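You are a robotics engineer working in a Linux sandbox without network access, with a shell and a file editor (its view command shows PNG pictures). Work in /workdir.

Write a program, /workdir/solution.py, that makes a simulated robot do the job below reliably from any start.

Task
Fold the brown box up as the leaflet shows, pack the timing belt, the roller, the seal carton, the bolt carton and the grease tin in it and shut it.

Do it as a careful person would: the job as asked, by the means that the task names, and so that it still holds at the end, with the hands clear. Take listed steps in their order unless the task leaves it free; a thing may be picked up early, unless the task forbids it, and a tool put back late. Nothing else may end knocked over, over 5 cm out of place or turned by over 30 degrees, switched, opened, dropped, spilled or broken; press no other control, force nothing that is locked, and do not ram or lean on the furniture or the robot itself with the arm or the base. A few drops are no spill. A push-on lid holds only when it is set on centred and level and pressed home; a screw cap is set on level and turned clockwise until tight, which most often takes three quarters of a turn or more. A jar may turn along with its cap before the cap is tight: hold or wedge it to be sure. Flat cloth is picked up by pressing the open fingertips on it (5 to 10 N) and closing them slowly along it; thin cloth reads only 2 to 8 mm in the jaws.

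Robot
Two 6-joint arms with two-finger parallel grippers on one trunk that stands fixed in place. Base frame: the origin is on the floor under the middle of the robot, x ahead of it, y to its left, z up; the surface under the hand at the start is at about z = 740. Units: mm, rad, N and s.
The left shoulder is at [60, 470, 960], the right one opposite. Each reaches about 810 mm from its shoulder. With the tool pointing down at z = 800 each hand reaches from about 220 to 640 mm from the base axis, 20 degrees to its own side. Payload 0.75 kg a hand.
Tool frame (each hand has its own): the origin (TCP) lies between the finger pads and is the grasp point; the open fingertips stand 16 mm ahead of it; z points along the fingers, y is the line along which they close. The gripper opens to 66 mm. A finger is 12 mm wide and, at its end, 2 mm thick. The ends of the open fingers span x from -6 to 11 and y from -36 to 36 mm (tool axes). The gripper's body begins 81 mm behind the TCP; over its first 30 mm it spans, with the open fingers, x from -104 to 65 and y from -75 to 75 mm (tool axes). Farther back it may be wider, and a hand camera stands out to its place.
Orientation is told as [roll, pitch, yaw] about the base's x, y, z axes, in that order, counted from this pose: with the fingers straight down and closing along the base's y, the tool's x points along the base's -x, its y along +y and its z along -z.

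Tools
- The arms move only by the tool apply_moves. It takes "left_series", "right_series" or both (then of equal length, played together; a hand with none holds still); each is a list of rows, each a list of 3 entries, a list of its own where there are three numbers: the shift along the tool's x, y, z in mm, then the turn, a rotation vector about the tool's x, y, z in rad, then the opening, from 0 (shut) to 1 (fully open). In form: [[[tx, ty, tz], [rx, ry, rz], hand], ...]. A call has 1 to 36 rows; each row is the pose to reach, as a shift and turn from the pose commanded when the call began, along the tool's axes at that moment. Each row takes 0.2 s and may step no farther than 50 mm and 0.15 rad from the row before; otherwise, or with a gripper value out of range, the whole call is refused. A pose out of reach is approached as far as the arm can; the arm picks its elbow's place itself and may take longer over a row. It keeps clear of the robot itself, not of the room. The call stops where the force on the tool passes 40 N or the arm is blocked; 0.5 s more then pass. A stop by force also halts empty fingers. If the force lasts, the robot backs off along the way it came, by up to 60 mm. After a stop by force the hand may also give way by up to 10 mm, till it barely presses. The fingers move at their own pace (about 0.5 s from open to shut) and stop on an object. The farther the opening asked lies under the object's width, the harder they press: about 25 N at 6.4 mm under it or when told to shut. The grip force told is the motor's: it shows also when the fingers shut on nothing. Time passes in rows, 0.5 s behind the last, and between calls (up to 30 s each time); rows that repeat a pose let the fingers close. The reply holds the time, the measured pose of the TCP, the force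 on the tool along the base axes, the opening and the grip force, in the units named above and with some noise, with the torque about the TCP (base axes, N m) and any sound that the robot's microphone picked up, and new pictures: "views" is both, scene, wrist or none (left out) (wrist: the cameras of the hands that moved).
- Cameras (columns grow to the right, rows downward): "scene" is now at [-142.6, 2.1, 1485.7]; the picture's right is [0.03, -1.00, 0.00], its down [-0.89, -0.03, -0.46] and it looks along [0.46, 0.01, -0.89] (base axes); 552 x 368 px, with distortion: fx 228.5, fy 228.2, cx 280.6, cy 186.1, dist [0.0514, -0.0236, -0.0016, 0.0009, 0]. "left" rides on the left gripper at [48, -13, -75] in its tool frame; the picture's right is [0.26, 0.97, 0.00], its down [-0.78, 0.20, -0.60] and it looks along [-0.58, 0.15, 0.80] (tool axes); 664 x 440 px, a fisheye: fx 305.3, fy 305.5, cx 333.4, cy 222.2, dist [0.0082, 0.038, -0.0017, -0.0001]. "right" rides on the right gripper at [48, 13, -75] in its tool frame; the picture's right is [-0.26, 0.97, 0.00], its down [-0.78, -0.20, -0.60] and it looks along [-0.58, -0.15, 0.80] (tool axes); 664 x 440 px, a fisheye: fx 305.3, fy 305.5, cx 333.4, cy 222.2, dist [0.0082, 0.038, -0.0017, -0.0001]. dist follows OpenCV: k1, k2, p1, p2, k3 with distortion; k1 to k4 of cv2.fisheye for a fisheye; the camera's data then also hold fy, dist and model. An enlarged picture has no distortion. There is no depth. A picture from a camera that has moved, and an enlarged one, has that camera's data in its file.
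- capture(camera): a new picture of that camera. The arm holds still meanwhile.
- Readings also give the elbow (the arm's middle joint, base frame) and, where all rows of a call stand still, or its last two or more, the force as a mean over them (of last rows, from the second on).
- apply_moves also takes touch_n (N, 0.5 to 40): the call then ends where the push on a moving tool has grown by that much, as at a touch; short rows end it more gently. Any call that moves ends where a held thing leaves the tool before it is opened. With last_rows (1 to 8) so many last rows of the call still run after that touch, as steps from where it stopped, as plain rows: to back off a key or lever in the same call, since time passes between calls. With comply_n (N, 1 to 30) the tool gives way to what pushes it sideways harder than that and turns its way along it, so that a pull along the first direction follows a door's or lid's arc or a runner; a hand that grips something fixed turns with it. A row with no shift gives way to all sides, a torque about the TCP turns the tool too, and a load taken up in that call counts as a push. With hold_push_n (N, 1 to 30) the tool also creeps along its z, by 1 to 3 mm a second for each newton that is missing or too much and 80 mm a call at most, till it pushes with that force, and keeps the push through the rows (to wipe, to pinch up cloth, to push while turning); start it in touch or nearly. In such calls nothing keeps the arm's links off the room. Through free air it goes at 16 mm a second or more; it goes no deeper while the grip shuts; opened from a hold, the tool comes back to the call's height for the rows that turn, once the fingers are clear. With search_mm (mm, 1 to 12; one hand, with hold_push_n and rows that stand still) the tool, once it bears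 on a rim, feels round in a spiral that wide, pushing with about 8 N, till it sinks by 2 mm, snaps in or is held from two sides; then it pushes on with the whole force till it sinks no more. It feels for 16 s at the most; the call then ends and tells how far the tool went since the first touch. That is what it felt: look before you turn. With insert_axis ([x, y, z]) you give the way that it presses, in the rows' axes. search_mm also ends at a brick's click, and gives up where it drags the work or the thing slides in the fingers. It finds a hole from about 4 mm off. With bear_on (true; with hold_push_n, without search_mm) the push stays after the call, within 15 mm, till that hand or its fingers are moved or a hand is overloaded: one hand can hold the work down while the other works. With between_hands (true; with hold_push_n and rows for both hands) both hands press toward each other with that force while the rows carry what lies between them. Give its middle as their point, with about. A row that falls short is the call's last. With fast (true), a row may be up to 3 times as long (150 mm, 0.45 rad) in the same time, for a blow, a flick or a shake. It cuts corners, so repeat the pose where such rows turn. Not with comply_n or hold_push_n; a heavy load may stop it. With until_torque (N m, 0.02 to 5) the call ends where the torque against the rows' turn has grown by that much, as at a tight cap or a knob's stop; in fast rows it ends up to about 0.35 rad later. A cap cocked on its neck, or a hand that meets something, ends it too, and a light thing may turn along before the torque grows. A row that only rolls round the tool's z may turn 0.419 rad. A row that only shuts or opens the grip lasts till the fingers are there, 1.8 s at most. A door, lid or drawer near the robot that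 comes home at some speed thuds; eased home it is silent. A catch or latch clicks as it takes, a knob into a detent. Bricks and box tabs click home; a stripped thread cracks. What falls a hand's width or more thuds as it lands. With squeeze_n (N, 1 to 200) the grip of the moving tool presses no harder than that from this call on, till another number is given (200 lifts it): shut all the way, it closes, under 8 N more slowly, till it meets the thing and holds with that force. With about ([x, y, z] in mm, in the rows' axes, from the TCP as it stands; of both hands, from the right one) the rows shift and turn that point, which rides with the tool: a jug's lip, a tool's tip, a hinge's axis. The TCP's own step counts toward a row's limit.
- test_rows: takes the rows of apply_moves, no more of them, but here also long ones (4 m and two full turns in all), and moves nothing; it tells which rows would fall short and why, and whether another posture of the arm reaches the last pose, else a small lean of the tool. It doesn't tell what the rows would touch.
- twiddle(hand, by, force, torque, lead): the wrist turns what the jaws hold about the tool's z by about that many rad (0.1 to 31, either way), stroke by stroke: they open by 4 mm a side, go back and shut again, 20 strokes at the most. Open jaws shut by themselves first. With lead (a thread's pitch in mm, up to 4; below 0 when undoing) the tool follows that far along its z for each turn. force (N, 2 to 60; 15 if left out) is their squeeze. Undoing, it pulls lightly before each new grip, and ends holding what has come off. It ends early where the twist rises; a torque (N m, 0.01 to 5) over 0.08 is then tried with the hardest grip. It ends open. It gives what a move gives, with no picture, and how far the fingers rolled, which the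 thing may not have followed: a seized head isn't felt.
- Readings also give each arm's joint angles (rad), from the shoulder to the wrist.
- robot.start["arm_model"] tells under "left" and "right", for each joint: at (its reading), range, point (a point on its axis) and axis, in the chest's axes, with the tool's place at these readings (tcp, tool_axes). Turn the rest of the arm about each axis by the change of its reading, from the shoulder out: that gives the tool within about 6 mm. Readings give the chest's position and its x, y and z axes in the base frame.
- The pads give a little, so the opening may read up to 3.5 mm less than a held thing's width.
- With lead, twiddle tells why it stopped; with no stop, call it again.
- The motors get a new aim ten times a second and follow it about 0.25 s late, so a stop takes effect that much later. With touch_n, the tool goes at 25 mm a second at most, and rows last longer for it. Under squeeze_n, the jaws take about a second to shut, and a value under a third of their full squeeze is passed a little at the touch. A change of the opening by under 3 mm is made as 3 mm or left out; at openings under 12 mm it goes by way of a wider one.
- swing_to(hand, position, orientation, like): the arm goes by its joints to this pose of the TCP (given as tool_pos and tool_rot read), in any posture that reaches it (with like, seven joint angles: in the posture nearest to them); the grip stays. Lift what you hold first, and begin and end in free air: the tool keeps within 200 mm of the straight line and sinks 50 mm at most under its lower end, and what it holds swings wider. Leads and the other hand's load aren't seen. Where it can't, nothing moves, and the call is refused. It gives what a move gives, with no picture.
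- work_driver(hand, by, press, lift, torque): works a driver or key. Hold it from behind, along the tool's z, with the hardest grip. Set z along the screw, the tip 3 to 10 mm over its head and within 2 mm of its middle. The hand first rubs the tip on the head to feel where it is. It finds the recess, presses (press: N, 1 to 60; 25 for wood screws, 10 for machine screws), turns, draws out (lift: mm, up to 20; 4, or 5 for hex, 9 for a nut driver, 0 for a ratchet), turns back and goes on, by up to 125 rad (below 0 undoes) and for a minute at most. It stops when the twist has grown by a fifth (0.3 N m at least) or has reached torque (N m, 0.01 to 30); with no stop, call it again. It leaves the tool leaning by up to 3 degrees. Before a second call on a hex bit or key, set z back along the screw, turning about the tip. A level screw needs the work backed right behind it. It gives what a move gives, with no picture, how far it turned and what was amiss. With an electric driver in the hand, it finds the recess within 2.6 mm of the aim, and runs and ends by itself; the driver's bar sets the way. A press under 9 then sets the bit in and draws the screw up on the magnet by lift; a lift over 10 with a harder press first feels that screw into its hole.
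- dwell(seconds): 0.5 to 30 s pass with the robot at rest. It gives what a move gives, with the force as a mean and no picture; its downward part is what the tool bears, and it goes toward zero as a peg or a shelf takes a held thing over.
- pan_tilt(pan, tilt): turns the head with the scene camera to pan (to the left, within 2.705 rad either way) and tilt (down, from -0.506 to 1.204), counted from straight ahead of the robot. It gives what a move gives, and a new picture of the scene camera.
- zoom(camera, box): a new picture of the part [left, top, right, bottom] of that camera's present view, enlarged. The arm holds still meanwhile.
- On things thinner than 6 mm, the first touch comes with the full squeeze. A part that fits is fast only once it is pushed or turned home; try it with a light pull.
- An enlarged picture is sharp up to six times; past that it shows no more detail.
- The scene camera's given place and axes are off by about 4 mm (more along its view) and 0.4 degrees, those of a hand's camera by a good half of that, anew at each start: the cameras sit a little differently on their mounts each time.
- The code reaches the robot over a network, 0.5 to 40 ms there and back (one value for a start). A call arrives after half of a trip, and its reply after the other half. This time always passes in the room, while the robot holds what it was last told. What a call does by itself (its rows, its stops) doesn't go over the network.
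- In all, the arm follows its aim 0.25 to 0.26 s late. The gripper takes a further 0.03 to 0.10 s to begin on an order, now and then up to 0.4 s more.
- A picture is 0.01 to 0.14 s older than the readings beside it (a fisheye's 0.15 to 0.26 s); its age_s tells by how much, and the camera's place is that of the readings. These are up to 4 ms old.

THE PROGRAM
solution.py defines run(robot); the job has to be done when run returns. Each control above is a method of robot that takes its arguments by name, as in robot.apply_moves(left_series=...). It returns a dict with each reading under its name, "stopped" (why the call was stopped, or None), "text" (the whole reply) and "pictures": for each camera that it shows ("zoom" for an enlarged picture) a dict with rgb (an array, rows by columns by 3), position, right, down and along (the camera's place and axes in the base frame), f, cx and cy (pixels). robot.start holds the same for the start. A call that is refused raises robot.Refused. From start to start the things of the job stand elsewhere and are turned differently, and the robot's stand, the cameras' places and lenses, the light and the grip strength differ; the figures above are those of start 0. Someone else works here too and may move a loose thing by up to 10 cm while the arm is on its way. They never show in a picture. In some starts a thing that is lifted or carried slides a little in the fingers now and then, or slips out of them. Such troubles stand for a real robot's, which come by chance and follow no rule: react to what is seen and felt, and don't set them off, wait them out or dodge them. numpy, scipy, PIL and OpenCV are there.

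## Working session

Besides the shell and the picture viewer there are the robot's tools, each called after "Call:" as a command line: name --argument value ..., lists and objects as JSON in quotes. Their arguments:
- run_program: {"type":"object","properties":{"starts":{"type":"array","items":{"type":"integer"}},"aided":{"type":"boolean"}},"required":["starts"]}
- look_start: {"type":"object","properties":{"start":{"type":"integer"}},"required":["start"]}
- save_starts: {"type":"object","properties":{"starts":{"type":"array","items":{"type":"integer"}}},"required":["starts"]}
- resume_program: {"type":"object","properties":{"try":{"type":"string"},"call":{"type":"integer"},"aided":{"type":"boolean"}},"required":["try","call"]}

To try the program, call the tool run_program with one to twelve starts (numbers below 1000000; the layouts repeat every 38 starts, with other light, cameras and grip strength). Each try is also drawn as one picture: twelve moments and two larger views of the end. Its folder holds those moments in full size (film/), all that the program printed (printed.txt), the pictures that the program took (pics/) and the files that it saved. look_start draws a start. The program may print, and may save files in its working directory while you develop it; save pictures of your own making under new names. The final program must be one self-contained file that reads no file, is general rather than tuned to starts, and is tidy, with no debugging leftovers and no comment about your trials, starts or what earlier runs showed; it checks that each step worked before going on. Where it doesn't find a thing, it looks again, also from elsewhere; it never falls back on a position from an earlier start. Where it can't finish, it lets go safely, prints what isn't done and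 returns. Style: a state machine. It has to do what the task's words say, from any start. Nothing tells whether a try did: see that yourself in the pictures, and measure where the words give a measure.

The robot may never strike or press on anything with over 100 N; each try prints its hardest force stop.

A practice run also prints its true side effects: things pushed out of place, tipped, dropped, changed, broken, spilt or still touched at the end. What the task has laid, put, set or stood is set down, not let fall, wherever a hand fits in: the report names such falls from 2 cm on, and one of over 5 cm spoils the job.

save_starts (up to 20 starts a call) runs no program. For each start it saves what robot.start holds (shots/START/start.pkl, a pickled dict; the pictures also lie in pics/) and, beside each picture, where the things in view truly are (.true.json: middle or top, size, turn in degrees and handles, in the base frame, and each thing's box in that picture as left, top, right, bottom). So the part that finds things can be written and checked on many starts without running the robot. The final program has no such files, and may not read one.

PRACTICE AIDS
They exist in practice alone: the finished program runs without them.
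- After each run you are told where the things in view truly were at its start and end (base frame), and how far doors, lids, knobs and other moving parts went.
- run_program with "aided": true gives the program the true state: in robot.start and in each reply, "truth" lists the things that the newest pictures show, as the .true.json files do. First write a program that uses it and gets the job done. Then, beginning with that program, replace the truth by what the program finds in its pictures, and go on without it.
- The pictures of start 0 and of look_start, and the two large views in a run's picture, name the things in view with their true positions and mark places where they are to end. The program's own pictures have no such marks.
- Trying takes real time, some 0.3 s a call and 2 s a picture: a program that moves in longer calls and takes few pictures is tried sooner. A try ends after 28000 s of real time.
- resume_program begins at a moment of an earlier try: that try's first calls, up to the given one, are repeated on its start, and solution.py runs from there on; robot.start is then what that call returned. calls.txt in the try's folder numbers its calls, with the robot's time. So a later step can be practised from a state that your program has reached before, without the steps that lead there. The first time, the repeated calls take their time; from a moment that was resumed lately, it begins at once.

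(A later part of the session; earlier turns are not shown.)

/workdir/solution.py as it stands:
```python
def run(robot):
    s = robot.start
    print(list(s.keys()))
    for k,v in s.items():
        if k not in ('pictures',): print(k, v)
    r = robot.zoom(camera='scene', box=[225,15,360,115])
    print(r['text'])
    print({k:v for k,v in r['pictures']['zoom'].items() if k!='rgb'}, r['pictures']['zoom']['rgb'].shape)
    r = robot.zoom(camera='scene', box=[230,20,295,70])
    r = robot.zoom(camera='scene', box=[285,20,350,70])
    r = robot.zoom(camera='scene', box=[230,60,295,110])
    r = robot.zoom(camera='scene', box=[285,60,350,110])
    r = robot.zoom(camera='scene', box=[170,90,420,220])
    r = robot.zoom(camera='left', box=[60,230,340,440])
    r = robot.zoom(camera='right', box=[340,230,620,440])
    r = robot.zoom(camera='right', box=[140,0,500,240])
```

View /workdir/runs/002_start0/pics/001_zoom.png

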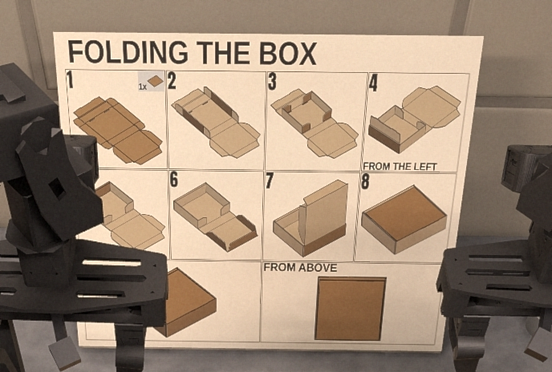

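View /workdir/runs/002_start0/pics/006_zoom.png

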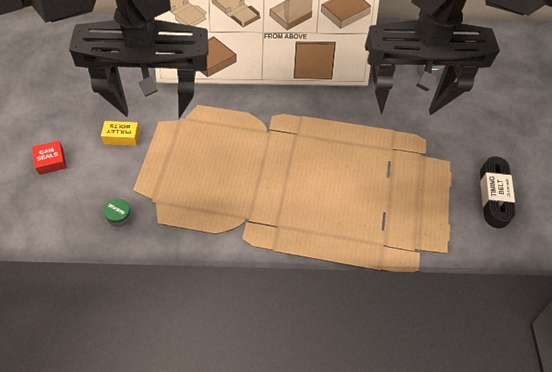

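View /workdir/runs/002_start0/film.png

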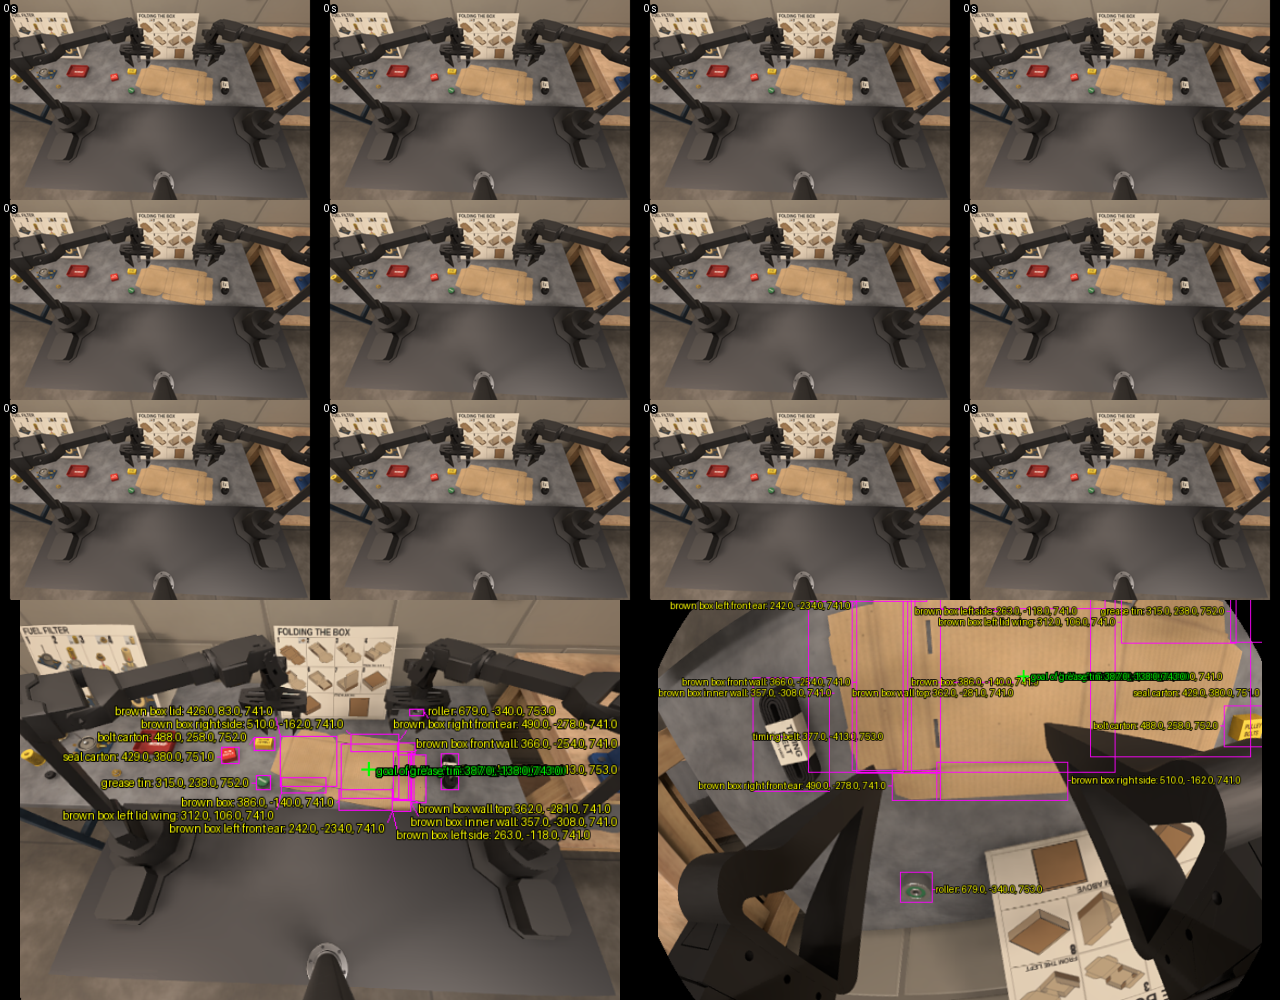

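```bash
cd /workdir && python3 -c "
from PIL import Image
ims=[Image.open(f'runs/002_start0/pics/00{i}_zoom.png') for i in (2,3,4,5)]
print([i.size for i in ims])
W=Image.new('RGB',(1104,850))
for k,i in enumerate(ims): W.paste(i,((k%2)*552,(k//2)*425))
W.save('pics/leaf.png')
W=Image.new('RGB',(4*400,5*200))
import pickle
for s in range(20):
    d=pickle.load(open(f'shots/{s}/start.pkl','rb'))
    im=Image.fromarray(d['pictures']['scene']['rgb']).crop((80,20,480,220))
    W.paste(im,((s%4)*400,(s//4)*200))
W.save('pics/all.png')
"
python3 - <<'EOF'
import json
for s in range(20):
    th={}
    for c in ('scene','left','right'):
        for t in json.load(open(f'/workdir/shots/{s}/pics/000_{c}.true.json'))['things']:
            th[t['name']]=t
    print(s)
    for n,t in th.items():
        if 'size' in t: print('   ',n,t.get('centre',t.get('top')),t['size'],t['yaw'])
    print('    parts',[n[10:] for n,t in th.items() if 'moves' in t])
EOF
```

```text
[(552, 372), (552, 372), (552, 372), (552, 372)]
0
    brown box [386.0, -140.0, 741.0] [203.0, 183.0, 3.0] -10.0
    timing belt [377.0, -413.0, 753.0] [137.0, 43.0, 26.0] -6.0
    brown box inside [387.0, -138.0, 743.0] [176.0, 146.0] -10.0
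    roller [679.0, -340.0, 753.0] [50.0, 50.0, 27.0] 98.0
    seal carton [429.0, 380.0, 751.0] [50.0, 50.0, 22.0] -71.0
    bolt carton [488.0, 258.0, 752.0] [62.0, 36.0, 24.0] 88.0
    grease tin [315.0, 238.0, 752.0] [44.0, 44.0, 24.0] 60.0
    parts ['front wall', 'wall top', 'inner wall', 'left lid wing', 'left front ear', 'left side', 'right front ear', 'right side', 'lid']
1
    brown box [422.0, -105.0, 741.0] [203.0, 183.0, 3.0] -4.0
    timing belt [437.0, -501.0, 753.0] [137.0, 43.0, 26.0] -66.0
    brown box inside [422.0, -104.0, 743.0] [176.0, 146.0] -4.0
    roller [279.0, -335.0, 753.0] [50.0, 50.0, 27.0] -10.0
    seal carton [477.0, 392.0, 751.0] [50.0, 50.0, 22.0] 101.0
    bolt carton [693.0, 340.0, 752.0] [62.0, 36.0, 24.0] -98.0
    grease tin [298.0, 277.0, 752.0] [44.0, 44.0, 24.0] 91.0
    parts ['lid', 'left lid wing', 'back wall', 'lid flap', 'left back ear', 'right lid wing', 'right back ear', 'front wall', 'wall top']
2
    brown box [449.0, -161.0, 741.0] [203.0, 183.0, 3.0] 22.0
    timing belt [586.0, -441.0, 753.0] [137.0, 43.0, 26.0] 124.0
    brown box inside [449.0, -160.0, 743.0] [176.0, 146.0] 22.0
    roller [352.0, -389.0, 753.0] [50.0, 50.0, 27.0] 175.0
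    seal carton [553.0, 197.0, 751.0] [50.0, 50.0, 22.0] -159.0
    bolt carton [350.0, 249.0, 752.0] [62.0, 36.0, 24.0] -121.0
    grease tin [645.0, 351.0, 752.0] [44.0, 44.0, 24.0] 112.0
    parts ['lid', 'lid flap', 'left lid wing', 'right lid wing', 'back wall', 'left back ear', 'right back ear', 'left side', 'left front ear']
3
    brown box [471.0, -46.0, 741.0] [203.0, 183.0, 3.0] -5.0
    timing belt [647.0, -276.0, 753.0] [137.0, 43.0, 26.0] -160.0
    brown box inside [471.0, -44.0, 743.0] [176.0, 146.0] -5.0
    roller [495.0, -353.0, 753.0] [50.0, 50.0, 27.0] -121.0
    seal carton [696.0, 361.0, 751.0] [50.0, 50.0, 22.0] 65.0
    bolt carton [570.0, 406.0, 752.0] [62.0, 36.0, 24.0] -100.0
    grease tin [358.0, 323.0, 752.0] [44.0, 44.0, 24.0] 149.0
    parts ['left front ear', 'left side', 'left back ear', 'left lid wing', 'front wall', 'wall top', 'inner wall', 'back wall', 'lid']
4
    brown box [346.0, -86.0, 741.0] [203.0, 183.0, 3.0] -12.0
    timing belt [657.0, -327.0, 753.0] [137.0, 43.0, 26.0] -144.0
    brown box inside [346.0, -85.0, 743.0] [176.0, 146.0] -12.0
    roller [399.0, -413.0, 753.0] [50.0, 50.0, 27.0] -76.0
    seal carton [380.0, 447.0, 751.0] [50.0, 50.0, 22.0] 168.0
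    bolt carton [367.0, 325.0, 752.0] [62.0, 36.0, 24.0] 3.0
    grease tin [564.0, 351.0, 752.0] [44.0, 44.0, 24.0] -109.0
    parts ['front wall', 'wall top', 'left side', 'right side', 'back wall', 'inner wall', 'left front ear', 'right front ear', 'left back ear']
5
    brown box [308.0, -122.0, 741.0] [203.0, 183.0, 3.0] 1.0
    timing belt [408.0, -385.0, 753.0] [137.0, 43.0, 26.0] -127.0
    brown box inside [308.0, -120.0, 743.0] [176.0, 146.0] 1.0
    roller [512.0, -302.0, 753.0] [50.0, 50.0, 27.0] -93.0
    seal carton [299.0, 355.0, 751.0] [50.0, 50.0, 22.0] -32.0
    bolt carton [604.0, 267.0, 752.0] [62.0, 36.0, 24.0] -135.0
    grease tin [457.0, 260.0, 752.0] [44.0, 44.0, 24.0] -174.0
    parts ['front wall', 'lid', 'right front ear', 'lid flap', 'wall top', 'right side', 'inner wall', 'right lid wing', 'left lid wing']
6
    brown box [462.0, -27.0, 741.0] [203.0, 183.0, 3.0] 11.0
    timing belt [616.0, -286.0, 753.0] [137.0, 43.0, 26.0] 109.0
    brown box inside [462.0, -25.0, 743.0] [176.0, 146.0] 11.0
    roller [327.0, -289.0, 753.0] [50.0, 50.0, 27.0] 152.0
    seal carton [423.0, 463.0, 751.0] [50.0, 50.0, 22.0] -150.0
    bolt carton [667.0, 389.0, 752.0] [62.0, 36.0, 24.0] -57.0
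    grease tin [524.0, 447.0, 752.0] [44.0, 44.0, 24.0] 101.0
    parts ['lid', 'left lid wing', 'lid flap', 'back wall', 'left back ear', 'right lid wing', 'right back ear', 'left side', 'left front ear']
7
    brown box [349.0, -81.0, 741.0] [203.0, 183.0, 3.0] 11.0
    timing belt [383.0, -401.0, 753.0] [137.0, 43.0, 26.0] 156.0
    brown box inside [348.0, -79.0, 743.0] [176.0, 146.0] 11.0
    roller [521.0, -365.0, 753.0] [50.0, 50.0, 27.0] -140.0
    seal carton [497.0, 331.0, 751.0] [50.0, 50.0, 22.0] 178.0
    bolt carton [639.0, 281.0, 752.0] [62.0, 36.0, 24.0] -27.0
    grease tin [379.0, 334.0, 752.0] [44.0, 44.0, 24.0] 161.0
    parts ['front wall', 'wall top', 'inner wall', 'right front ear', 'right side', 'left front ear', 'left side', 'back wall', 'lid']
8
    brown box [440.0, -31.0, 741.0] [203.0, 183.0, 3.0] 21.0
    timing belt [650.0, -291.0, 753.0] [137.0, 43.0, 26.0] 123.0
    brown box inside [439.0, -29.0, 743.0] [176.0, 146.0] 21.0
    roller [338.0, -337.0, 753.0] [50.0, 50.0, 27.0] 136.0
    seal carton [572.0, 373.0, 751.0] [50.0, 50.0, 22.0] -51.0
    bolt carton [411.0, 435.0, 752.0] [62.0, 36.0, 24.0] -66.0
    grease tin [702.0, 471.0, 752.0] [44.0, 44.0, 24.0] 134.0
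    parts ['left side', 'left front ear', 'left back ear', 'front wall', 'back wall', 'wall top', 'lid', 'inner wall', 'lid flap']
9
    brown box [424.0, -45.0, 741.0] [203.0, 183.0, 3.0] 24.0
    timing belt [679.0, -362.0, 753.0] [137.0, 43.0, 26.0] 136.0
    brown box inside [423.0, -44.0, 743.0] [176.0, 146.0] 24.0
    roller [486.0, -381.0, 753.0] [50.0, 50.0, 27.0] 6.0
    seal carton [325.0, 376.0, 751.0] [50.0, 50.0, 22.0] -63.0
    bolt carton [467.0, 343.0, 752.0] [62.0, 36.0, 24.0] -101.0
    grease tin [560.0, 255.0, 752.0] [44.0, 44.0, 24.0] -109.0
    parts ['left front ear', 'front wall', 'wall top', 'left side', 'inner wall', 'lid', 'right lid wing', 'back wall', 'lid flap']
10
    brown box [361.0, -129.0, 741.0] [203.0, 183.0, 3.0] -1.0
    timing belt [648.0, -448.0, 753.0] [137.0, 43.0, 26.0] -67.0
    brown box inside [361.0, -127.0, 743.0] [176.0, 146.0] -1.0
    roller [395.0, -496.0, 753.0] [50.0, 50.0, 27.0] -18.0
    seal carton [543.0, 185.0, 751.0] [50.0, 50.0, 22.0] -55.0
    bolt carton [401.0, 295.0, 752.0] [62.0, 36.0, 24.0] -42.0
    grease tin [700.0, 180.0, 752.0] [44.0, 44.0, 24.0] 137.0
    scrap tray [425.0, 610.0, 753.0] [130.0, 100.0, 26.0] -90.0
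    parts ['front wall', 'wall top', 'inner wall', 'left front ear', 'right front ear', 'left side', 'right side', 'back wall']
11
    brown box [477.0, -79.0, 741.0] [203.0, 183.0, 3.0] 27.0
    timing belt [700.0, -286.0, 753.0] [137.0, 43.0, 26.0] 37.0
    brown box inside [476.0, -78.0, 743.0] [176.0, 146.0] 27.0
    roller [428.0, -304.0, 753.0] [50.0, 50.0, 27.0] 153.0
    seal carton [526.0, 370.0, 751.0] [50.0, 50.0, 22.0] -70.0
    bolt carton [550.0, 467.0, 752.0] [62.0, 36.0, 24.0] -25.0
    grease tin [599.0, 281.0, 752.0] [44.0, 44.0, 24.0] 30.0
    parts ['left side', 'left back ear', 'lid', 'lid flap', 'left lid wing', 'back wall', 'left front ear', 'right lid wing', 'front wall']
12
    brown box [454.0, 13.0, 741.0] [203.0, 183.0, 3.0] -14.0
    timing belt [588.0, -365.0, 753.0] [137.0, 43.0, 26.0] 180.0
    brown box inside [454.0, 14.0, 743.0] [176.0, 146.0] -14.0
    roller [377.0, -352.0, 753.0] [50.0, 50.0, 27.0] -171.0
    seal carton [323.0, 458.0, 751.0] [50.0, 50.0, 22.0] 128.0
    bolt carton [749.0, 354.0, 752.0] [62.0, 36.0, 24.0] -71.0
    grease tin [671.0, 402.0, 752.0] [44.0, 44.0, 24.0] 168.0
    parts ['left lid wing', 'lid', 'left back ear', 'left front ear', 'wall top', 'inner wall', 'front wall', 'lid flap', 'back wall']
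13
    brown box [442.0, -35.0, 741.0] [203.0, 183.0, 3.0] 11.0
    timing belt [571.0, -476.0, 753.0] [137.0, 43.0, 26.0] 46.0
    brown box inside [442.0, -34.0, 743.0] [176.0, 146.0] 11.0
    roller [442.0, -368.0, 753.0] [50.0, 50.0, 27.0] -108.0
    seal carton [327.0, 390.0, 751.0] [50.0, 50.0, 22.0] -64.0
    bolt carton [462.0, 466.0, 752.0] [62.0, 36.0, 24.0] 13.0
    grease tin [612.0, 274.0, 752.0] [44.0, 44.0, 24.0] -44.0
    parts ['left lid wing', 'lid', 'left back ear', 'back wall', 'left side', 'lid flap', 'left front ear', 'right lid wing', 'right back ear']
14
    brown box [396.0, -116.0, 741.0] [203.0, 183.0, 3.0] -1.0
    timing belt [501.0, -496.0, 753.0] [137.0, 43.0, 26.0] 5.0
    brown box inside [396.0, -114.0, 743.0] [176.0, 146.0] -1.0
    roller [660.0, -323.0, 753.0] [50.0, 50.0, 27.0] -17.0
    seal carton [349.0, 329.0, 751.0] [50.0, 50.0, 22.0] 73.0
    bolt carton [726.0, 268.0, 752.0] [62.0, 36.0, 24.0] 86.0
    grease tin [540.0, 298.0, 752.0] [44.0, 44.0, 24.0] -76.0
    parts ['wall top', 'front wall', 'inner wall', 'right front ear', 'left lid wing', 'right side', 'left front ear', 'lid', 'left back ear']
15
    brown box [411.0, -88.0, 741.0] [203.0, 183.0, 3.0] -11.0
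    timing belt [704.0, -333.0, 753.0] [137.0, 43.0, 26.0] 121.0
    brown box inside [412.0, -86.0, 743.0] [176.0, 146.0] -11.0
    roller [508.0, -453.0, 753.0] [50.0, 50.0, 27.0] 67.0
    seal carton [339.0, 365.0, 751.0] [50.0, 50.0, 22.0] 151.0
    bolt carton [516.0, 348.0, 752.0] [62.0, 36.0, 24.0] 82.0
    grease tin [727.0, 370.0, 752.0] [44.0, 44.0, 24.0] -102.0
    parts ['left lid wing', 'left back ear', 'lid', 'left front ear', 'front wall', 'left side', 'back wall', 'wall top', 'lid flap']
16
    brown box [501.0, -34.0, 741.0] [203.0, 183.0, 3.0] 10.0
    timing belt [623.0, -364.0, 753.0] [137.0, 43.0, 26.0] 139.0
    brown box inside [501.0, -32.0, 743.0] [176.0, 146.0] 10.0
    roller [378.0, -267.0, 753.0] [50.0, 50.0, 27.0] 112.0
    seal carton [372.0, 463.0, 751.0] [50.0, 50.0, 22.0] 147.0
    bolt carton [488.0, 397.0, 752.0] [62.0, 36.0, 24.0] 177.0
    grease tin [567.0, 499.0, 752.0] [44.0, 44.0, 24.0] 174.0
    parts ['lid flap', 'left lid wing', 'lid', 'left side', 'right lid wing', 'left back ear', 'left front ear', 'back wall', 'right back ear']
17
    brown box [475.0, -14.0, 741.0] [203.0, 183.0, 3.0] 8.0
    timing belt [567.0, -311.0, 753.0] [137.0, 43.0, 26.0] 85.0
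    brown box inside [475.0, -12.0, 743.0] [176.0, 146.0] 8.0
    roller [438.0, -391.0, 753.0] [50.0, 50.0, 27.0] -54.0
    seal carton [588.0, 481.0, 751.0] [50.0, 50.0, 22.0] -112.0
    bolt carton [431.0, 410.0, 752.0] [62.0, 36.0, 24.0] 42.0
    grease tin [657.0, 404.0, 752.0] [44.0, 44.0, 24.0] 23.0
    parts ['lid flap', 'left side', 'left front ear', 'lid', 'right lid wing', 'left back ear', 'front wall', 'wall top', 'left lid wing']
18
    brown box [348.0, -158.0, 741.0] [203.0, 183.0, 3.0] 7.0
    timing belt [462.0, -467.0, 753.0] [137.0, 43.0, 26.0] 128.0
    brown box inside [348.0, -156.0, 743.0] [176.0, 146.0] 7.0
    roller [298.0, -490.0, 753.0] [50.0, 50.0, 27.0] 42.0
    seal carton [575.0, 200.0, 751.0] [50.0, 50.0, 22.0] -99.0
    bolt carton [366.0, 359.0, 752.0] [62.0, 36.0, 24.0] 98.0
    grease tin [480.0, 279.0, 752.0] [44.0, 44.0, 24.0] 152.0
    parts ['front wall', 'wall top', 'inner wall', 'left front ear', 'right front ear', 'left side', 'lid', 'right lid wing', 'right side']
19
    brown box [328.0, -68.0, 741.0] [203.0, 183.0, 3.0] 25.0
    timing belt [494.0, -430.0, 753.0] [137.0, 43.0, 26.0] -20.0
    brown box inside [327.0, -67.0, 743.0] [176.0, 146.0] 25.0
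    roller [358.0, -466.0, 753.0] [50.0, 50.0, 27.0] -18.0
    seal carton [400.0, 382.0, 751.0] [50.0, 50.0, 22.0] 116.0
    bolt carton [617.0, 185.0, 752.0] [62.0, 36.0, 24.0] -31.0
    grease tin [496.0, 230.0, 752.0] [44.0, 44.0, 24.0] 154.0
    parts ['front wall', 'right back ear', 'wall top', 'inner wall', 'right lid wing', 'back wall', 'lid', 'right front ear', 'left front ear']
```

View /workdir/pics/leaf.png

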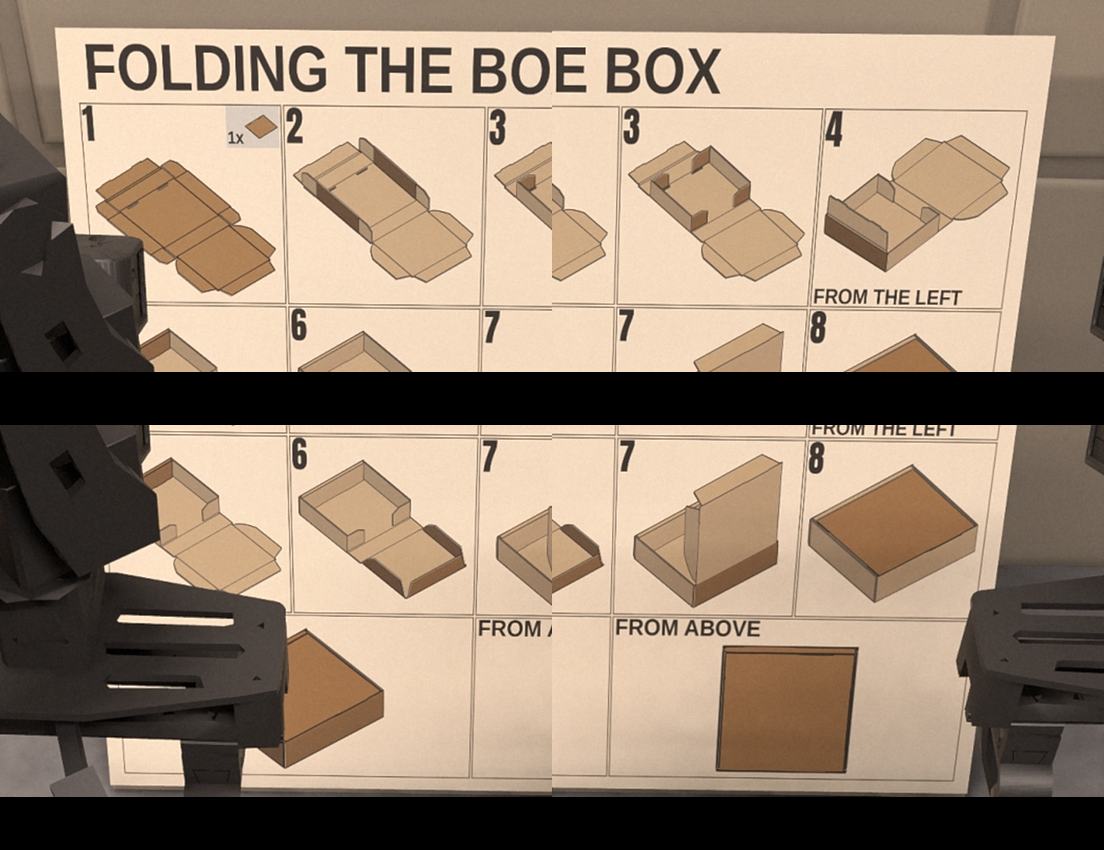

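View /workdir/pics/all.png

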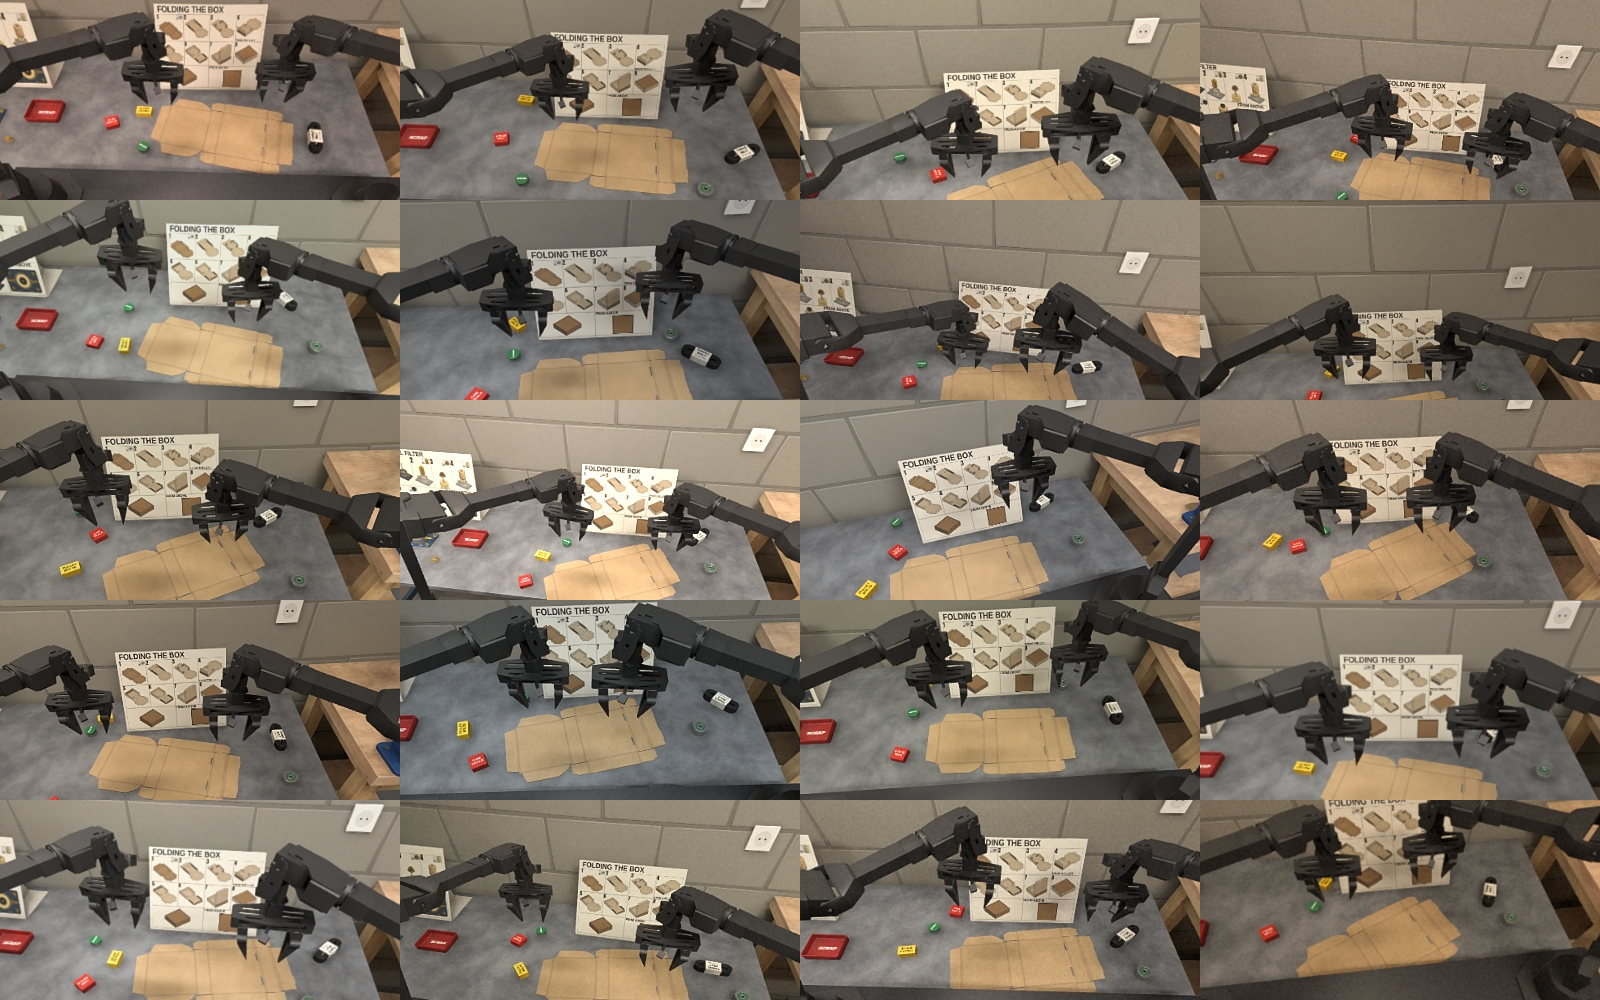

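```bash
cd /workdir && python3 - <<'EOF'
import json, numpy as np, collections
acc=collections.defaultdict(list)
for s in range(20):
    th={}
    for c in ('scene','left','right'):
        for t in json.load(open(f'/workdir/shots/{s}/pics/000_{c}.true.json'))['things']:
            th[t['name']]=t
    b=th['brown box']; a=np.radians(b['yaw']); R=np.array([[np.cos(a),-np.sin(a),0],[np.sin(a),np.cos(a),0],[0,0,1]])
    o=np.array(b['centre']); 
    for n,t in th.items():
        if 'moves' in t:
            acc[n].append(np.r_[(np.array(t['centre'])-o)@R,(np.array(t['pivot'])-o)@R,np.array(t['axis'])@R,(np.array(t.get('handles',[o])[0])-o)@R,t['shut_open']])
np.set_printoptions(precision=1,suppress=True,linewidth=200)
for n,v in sorted(acc.items()):
    m=np.mean(v,0)
    print(f'{n:28s}',len(v),'c',m[:3],'piv',m[3:6],'ax',m[6:9],'h',m[9:12],m[12:])
import pickle
for s in range(20):
    d=pickle.load(open(f'shots/{s}/start.pkl','rb'))
    p=d['pictures']['scene']
    print(s,d['left_tool_pos'],d['right_tool_pos'],d['head pan, tilt'],p['position'],p['f'],p['rgb'].shape,d['chest position'], d['pictures']['left']['f'], d['arm_model']['left']['point'][1])
print({k:v for k,v in p.items() if k!='rgb'})
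print({k:v for k,v in d['pictures']['left'].items() if k!='rgb'})
EOF
cat runs/002_start0/calls.txt
```

```text
brown box back wall          15 c [  0.  115.8   0. ] piv [ 0.  91.7  0. ] ax [ 1. -0.  0.] h [0. 0. 0.] [90.  0.]
brown box front wall         16 c [  -0.3 -115.8    0. ] piv [ -0.2 -91.5   0. ] ax [-1.  0.  0.] h [0. 0. 0.] [90.  0.]
brown box inner wall         12 c [  -0.2 -170.1    0. ] piv [  -0.3 -146.4    0. ] ax [-1. -0.  0.] h [  -0.3 -185.6    0. ] [90.  0.]
brown box left back ear      13 c [-125.5  115.4    0. ] piv [-126.2   88.3    0. ] ax [ 1. -0.  0.] h [-115.6  135.8    0. ] [90.  0.]
brown box left front ear     18 c [-125.7 -117.3    0. ] piv [-126.4  -88.1    0. ] ax [-1. -0.  0.] h [-116. -140.    0.] [90.  0.]
brown box left lid wing      13 c [-115.5  229.7    0. ] piv [-96.9 226.5   0. ] ax [0. 1. 0.] h [-128.8  240.4    0. ] [90.  0.]
brown box left side          15 c [-125.7    0.1    0. ] piv [-101.5    0.1    0. ] ax [-0.  1.  0.] h [0. 0. 0.] [90.  0.]
brown box lid                18 c [  0.2 226.2   0. ] piv [  0.2 139.6   0. ] ax [ 1. -0.  0.] h [0. 0. 0.] [90.  0.]
brown box lid flap           12 c [  0.5 332.2   0. ] piv [  0.5 312.5   0. ] ax [ 1. -0.  0.] h [  0.5 344.5   0. ] [90.  0.]
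brown box right back ear     6 c [125.7 114.7   0. ] piv [126.4  87.7   0. ] ax [ 1. -0.  0.] h [121.5 135.5   0. ] [90.  0.]
brown box right front ear    8 c [ 125.1 -117.5    0. ] piv [126.  -88.3   0. ] ax [-1. -0.  0.] h [ 120.9 -140.2    0. ] [90.  0.]
brown box right lid wing     11 c [115.9 229.4   0. ] piv [ 96.9 226.3   0. ] ax [ 0. -1.  0.] h [129.  240.2   0. ] [90.  0.]
brown box right side         7 c [125.4  -0.    0. ] piv [101.2  -0.    0. ] ax [ 0. -1.  0.] h [0. 0. 0.] [90.  0.]
brown box wall top           15 c [  -0.3 -143.1    0. ] piv [  -0.2 -139.7    0. ] ax [-1.  0.  0.] h [0. 0. 0.] [90.  0.]
0 [323.8, 141.7, 1001.2] [366.3, -199.7, 974.8] [0.033, 1.089] [-142.6    2.1 1485.7] 228.5 (368, 552, 3) [0.0, -0.1, 960.0] 305.3 [60.0, 470.0, 0.0]
1 [398.3, 119.1, 967.5] [357.1, -214.8, 1046.6] [0.026, 0.977] [-135.3    1.9 1493.3] 249.3 (368, 552, 3) [0.1, -0.1, 960.1] 305.3 [60.0, 470.0, 0.0]
2 [346.8, 62.4, 991.9] [305.7, -177.2, 1066.7] [-0.038, 0.806] [-126.    -3.1 1506.4] 279.3 (368, 552, 3) [-0.2, 0.1, 960.0] 305.3 [60.0, 470.0, 0.0]
3 [325.3, 137.0, 1047.3] [322.7, -143.0, 1031.6] [0.164, 0.831] [-128.1   13.  1504.5] 239.3 (368, 552, 3) [-0.1, -0.1, 959.9] 305.3 [60.0, 470.0, 0.0]
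4 [364.4, 203.0, 1047.3] [336.9, -101.0, 974.6] [0.054, 1.033] [-138.9    3.7 1489.4] 228.4 (368, 552, 3) [-0.1, -0.0, 960.0] 305.3 [60.0, 470.0, 0.0]
5 [323.1, 142.5, 1013.5] [370.8, -190.5, 1007.3] [-0.066, 0.96] [-134.3   -4.9 1494.6] 266.5 (368, 552, 3) [0.1, 0.0, 960.0] 305.3 [60.0, 470.0, 0.0]
6 [371.0, 189.9, 965.8] [284.8, -45.4, 1072.9] [0.138, 0.824] [-127.5   10.9 1505. ] 228.7 (368, 552, 3) [-0.0, 0.1, 960.0] 305.3 [60.0, 470.0, 0.0]
7 [331.6, 120.2, 1050.8] [388.9, -148.7, 967.8] [-0.037, 0.768] [-123.    -3.1 1508.7] 238.0 (368, 552, 3) [-0.1, -0.1, 959.9] 305.3 [60.0, 470.0, 0.0]
8 [360.5, 209.8, 1034.4] [343.4, -75.0, 982.1] [-0.026, 0.939] [-133.    -1.9 1496.1] 264.0 (368, 552, 3) [0.1, -0.1, 960.0] 305.3 [60.0, 470.0, 0.0]
9 [379.3, 172.3, 990.9] [389.3, -147.9, 966.4] [0.129, 0.913] [-132.1    9.7 1498.1] 218.7 (368, 552, 3) [0.0, -0.2, 960.0] 305.3 [60.0, 470.0, 0.0]
10 [362.6, 666.3, 956.0] [350.2, -227.1, 1061.8] [-0.291, 0.953] [-136.8  -21.1 1495.1] 249.2 (368, 552, 3) [-0.1, 0.1, 960.1] 305.3 [60.0, 470.0, 0.0]
11 [324.2, 140.1, 1039.7] [338.7, -97.9, 1028.4] [-0.023, 0.937] [-132.9   -1.6 1496.3] 259.0 (368, 552, 3) [0.2, 0.2, 959.9] 305.3 [60.0, 470.0, 0.0]
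12 [400.2, 259.9, 1017.7] [334.1, -113.0, 1037.3] [-0.066, 0.901] [-130.9   -5.  1499.1] 254.3 (368, 552, 3) [-0.2, 0.1, 960.0] 305.3 [60.0, 470.0, 0.0]
13 [328.3, 131.4, 1016.5] [279.2, -71.2, 1040.5] [-0.019, 1.031] [-138.7   -1.3 1489.6] 262.4 (368, 552, 3) [-0.1, -0.0, 960.1] 305.3 [60.0, 470.0, 0.0]
14 [335.4, 110.3, 1017.7] [434.8, -254.5, 969.7] [-0.07, 1.058] [-140.6   -4.6 1487.8] 240.2 (368, 552, 3) [0.1, -0.1, 960.1] 305.3 [60.0, 470.0, 0.0]
15 [320.3, 148.8, 1020.1] [317.2, -155.2, 1054.1] [0.03, 0.853] [-128.2    2.3 1502.7] 287.2 (368, 552, 3) [0.1, 0.1, 960.1] 305.3 [60.0, 470.0, 0.0]
16 [379.2, 271.6, 1038.7] [280.8, -66.0, 1070.3] [0.124, 0.874] [-129.8    9.6 1501. ] 276.0 (368, 552, 3) [0.1, 0.1, 959.9] 305.3 [60.0, 470.0, 0.0]
17 [472.9, 329.1, 987.6] [343.3, -76.6, 990.4] [0.169, 0.859] [-129.6   13.2 1502.2] 253.4 (368, 552, 3) [-0.2, 0.2, 960.0] 305.3 [60.0, 470.0, 0.0]
18 [342.5, 81.9, 1029.4] [348.9, -281.3, 979.8] [0.031, 1.03] [-138.6    2.2 1489.7] 239.5 (368, 552, 3) [-0.1, -0.1, 960.0] 305.3 [60.0, 470.0, 0.0]
19 [337.3, 102.2, 976.0] [383.9, -161.3, 978.7] [-0.122, 1.1] [-143.8   -7.8 1485. ] 249.2 (368, 552, 3) [-0.1, -0.0, 960.1] 305.3 [60.0, 470.0, 0.0]
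{'position': array([-143.8,   -7.8, 1485. ]), 'right': array([-0.1, -1. ,  0. ]), 'down': array([-0.9,  0.1, -0.5]), 'along': array([ 0.5, -0.1, -0.9]), 'f': 249.2, 'cx': 280.6, 'cy': 186.1, 'fy': 248.9, 'dist': array([ 0.1, -0. , -0. ,  0. ,  0. ]), 'model': 'radial', 'age_s': 0.026}
{'position': array([ 290.4,   88.7, 1051.2]), 'right': array([-0.3,  1. ,  0. ]), 'down': array([0.8, 0.2, 0.6]), 'along': array([ 0.6,  0.2, -0.8]), 'f': 305.3, 'cx': 333.4, 'cy': 222.2, 'fy': 305.5, 'dist': array([ 0.,  0., -0., -0.]), 'model': 'fisheye', 'age_s': 0.204}
1 0.0 s zoom
2 0.0 s zoom
3 0.1 s zoom
4 0.1 s zoom
5 0.1 s zoom
6 0.1 s zoom
7 0.1 s zoom
8 0.1 s zoom
9 0.1 s zoom
```

View /workdir/runs/002_start0/pics/009_zoom.png

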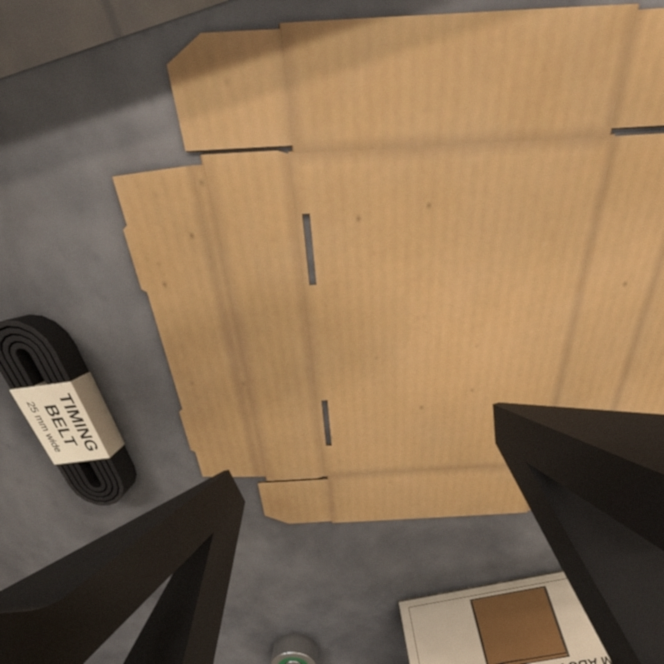

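```bash
mkdir -p /workdir/dev && cd /workdir && python3 -c "import mujoco" ; pip list 2>/dev/null | head -30; which gcc g++ cc
cat > dev/base.py <<'EOF'
import numpy as np, pickle, time
from scipy.spatial.transform import Rotation as Rot
np.set_printoptions(precision=1, suppress=True, linewidth=200)
R0 = np.diag([-1.0, 1.0, -1.0])
def rpy2R(r): return Rot.from_euler('xyz', r).as_matrix() @ R0
def R2rpy(R): return Rot.from_matrix(R @ R0).as_euler('xyz')
def rv(v): return Rot.from_rotvec(v).as_matrix()
def logR(R): return Rot.from_matrix(R).as_rotvec()
def unit(v): v=np.asarray(v,float); return v/np.linalg.norm(v)
def frame(z, y):
    z=unit(z); y=np.asarray(y,float); y=unit(y-z*(y@z)); return np.column_stack([np.cross(y,z),y,z])
class Bot:
    def __init__(s, robot):
        s.r=robot; s.last=robot.start; s.cmd={}; s.grip={}
        for h in ('left','right'):
            s.cmd[h]=s.pose(h); s.grip[h]=min(1.0,s.last[h+'_grip_width']/66.0)
    def pose(s,h): return np.array(s.last[h+'_tool_pos'],float), rpy2R(s.last[h+'_tool_rot'])
    def rows(s,h,way,step,turn):
        p0,Q0=s.cmd[h]; p,Q,g=p0,Q0,s.grip[h]; out=[]
        for w in way:
            p1=np.asarray(w[0],float); Q1=w[1]; g1=w[2] if len(w)>2 and w[2] is not None else g
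            d=logR(Q.T@Q1); n=max(1,int(np.ceil(max(np.linalg.norm(p1-p)/step,np.linalg.norm(d)/turn)-1e-9)))
            for k in range(1,n+1):
                out.append((p+(p1-p)*k/n,Q@rv(d*k/n),g1))
            p,Q,g=p1,Q1,g1
        return out
    def move(s,left=None,right=None,step=30,turn=0.12,**kw):
        seq={h:s.rows(h,w,step,turn) for h,w in (('left',left),('right',right)) if w is not None}
        n=max(len(v) for v in seq.values())
        for v in seq.values(): v+= [v[-1]]*(n-len(v))
        views=kw.pop('views',None)
        for i in range(0,n,36):
            a={}
            for h,v in seq.items():
                p0,Q0=s.cmd[h]
                a[h+'_series']=[[(Q0.T@(p-p0)).tolist(),logR(Q0.T@Q).tolist(),float(g)] for p,Q,g in v[i:i+36]]
                e=v[i:i+36][-1]; s.cmd[h]=(e[0],e[1]); s.grip[h]=e[2]
            if views and i+36>=n: a['views']=views
            s.last=s.r.apply_moves(**a,**kw)
            if s.last['stopped']:
                print('STOP',s.last['stopped'])
                for h in seq: s.cmd[h]=s.pose(h)
                break
        return s.last
    def show(s,h,tag=''):
        p,Q=s.pose(h); c,C=s.cmd[h]
        print(tag,h[0],'t',s.last['clock'],'p',p,'p-cmd',p-c,'rot-cmd',np.degrees(logR(Q@C.T)),'F',np.array(s.last[h+'_ft_force']),'w',s.last[h+'_grip_width'])
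    def truth(s,r=None):
        return {t['name']:t for t in (r or s.last).get('truth',[])}
EOF
cat > dev/e1.py <<'EOF'
def run(robot):
    b=Bot(robot)
    D=R0
    b.move(left=[([330,250,950],D)],right=[([330,-250,950],D)]); b.show('left'); b.show('right'); print(b.last['text'])
    for d in ([20,0,0],[-20,0,0],[0,20,0],[0,-20,0],[0,0,20],[0,0,-20],[2,0,0],[2,0,0],[2,0,0],[-2,0,0],[-2,0,0],[-2,0,0],[0,0,2],[0,0,2],[0,0,2],[0,0,-2],[0,0,-2],[0,0,-2],[0,2,0],[0,2,0],[0,2,0],[0,-2,0],[0,-2,0]):
        b.move(right=[(b.cmd['right'][0]+d,D)]); b.show('right',str(d))
    b.last=robot.dwell(seconds=2); b.show('right','dwell'); print(b.last['text'])
    r=robot.pan_tilt(pan=0,tilt=0.95)
    b.move(left=[([330,500,950],D)])
    # finger views: tool horizontal
    def look(tag):
        p,Q=b.pose('right'); c=r['pictures']['scene']
        q=p-Q[:,2]*50-c['position']; u=c['cx']+c['f']*(q@c['right'])/(q@c['along']); v=c['cy']+c['f']*(q@c['down'])/(q@c['along'])
        robot.zoom(camera='scene',box=[u-54,v-36,u+54,v+36]); b.show('right',tag)
    al=np.array([0.58,0,-0.81]); up=np.array([0.81,0,0.58])
    P=np.array([250,50,1000.])
    Q=frame([0,1,0],-up)
    print(robot.test_rows(right_series=[[[0,0,0],[0,0,0],1]])['text'])
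    b.move(right=[(P,Q)]); look('a')
    b.move(right=[(P,Q,0),(P,Q,0),(P,Q,0)]); look('b')
    Q=Q@rv([0,0,np.pi/2])
    b.move(right=[(P,Q,0)]); look('c')
    b.move(right=[(P,Q,1),(P,Q,1),(P,Q,1)],views='both'); look('d')
    print(b.last['text'])
EOF
cat dev/base.py dev/e1.py > solution.py
```

```text
which: no gcc in (/usr/local/sbin:/usr/local/bin:/usr/sbin:/usr/bin:/sbin:/bin)
which: no g++ in (/usr/local/sbin:/usr/local/bin:/usr/sbin:/usr/bin:/sbin:/bin)
which: no cc in (/usr/local/sbin:/usr/local/bin:/usr/sbin:/usr/bin:/sbin:/bin)
```

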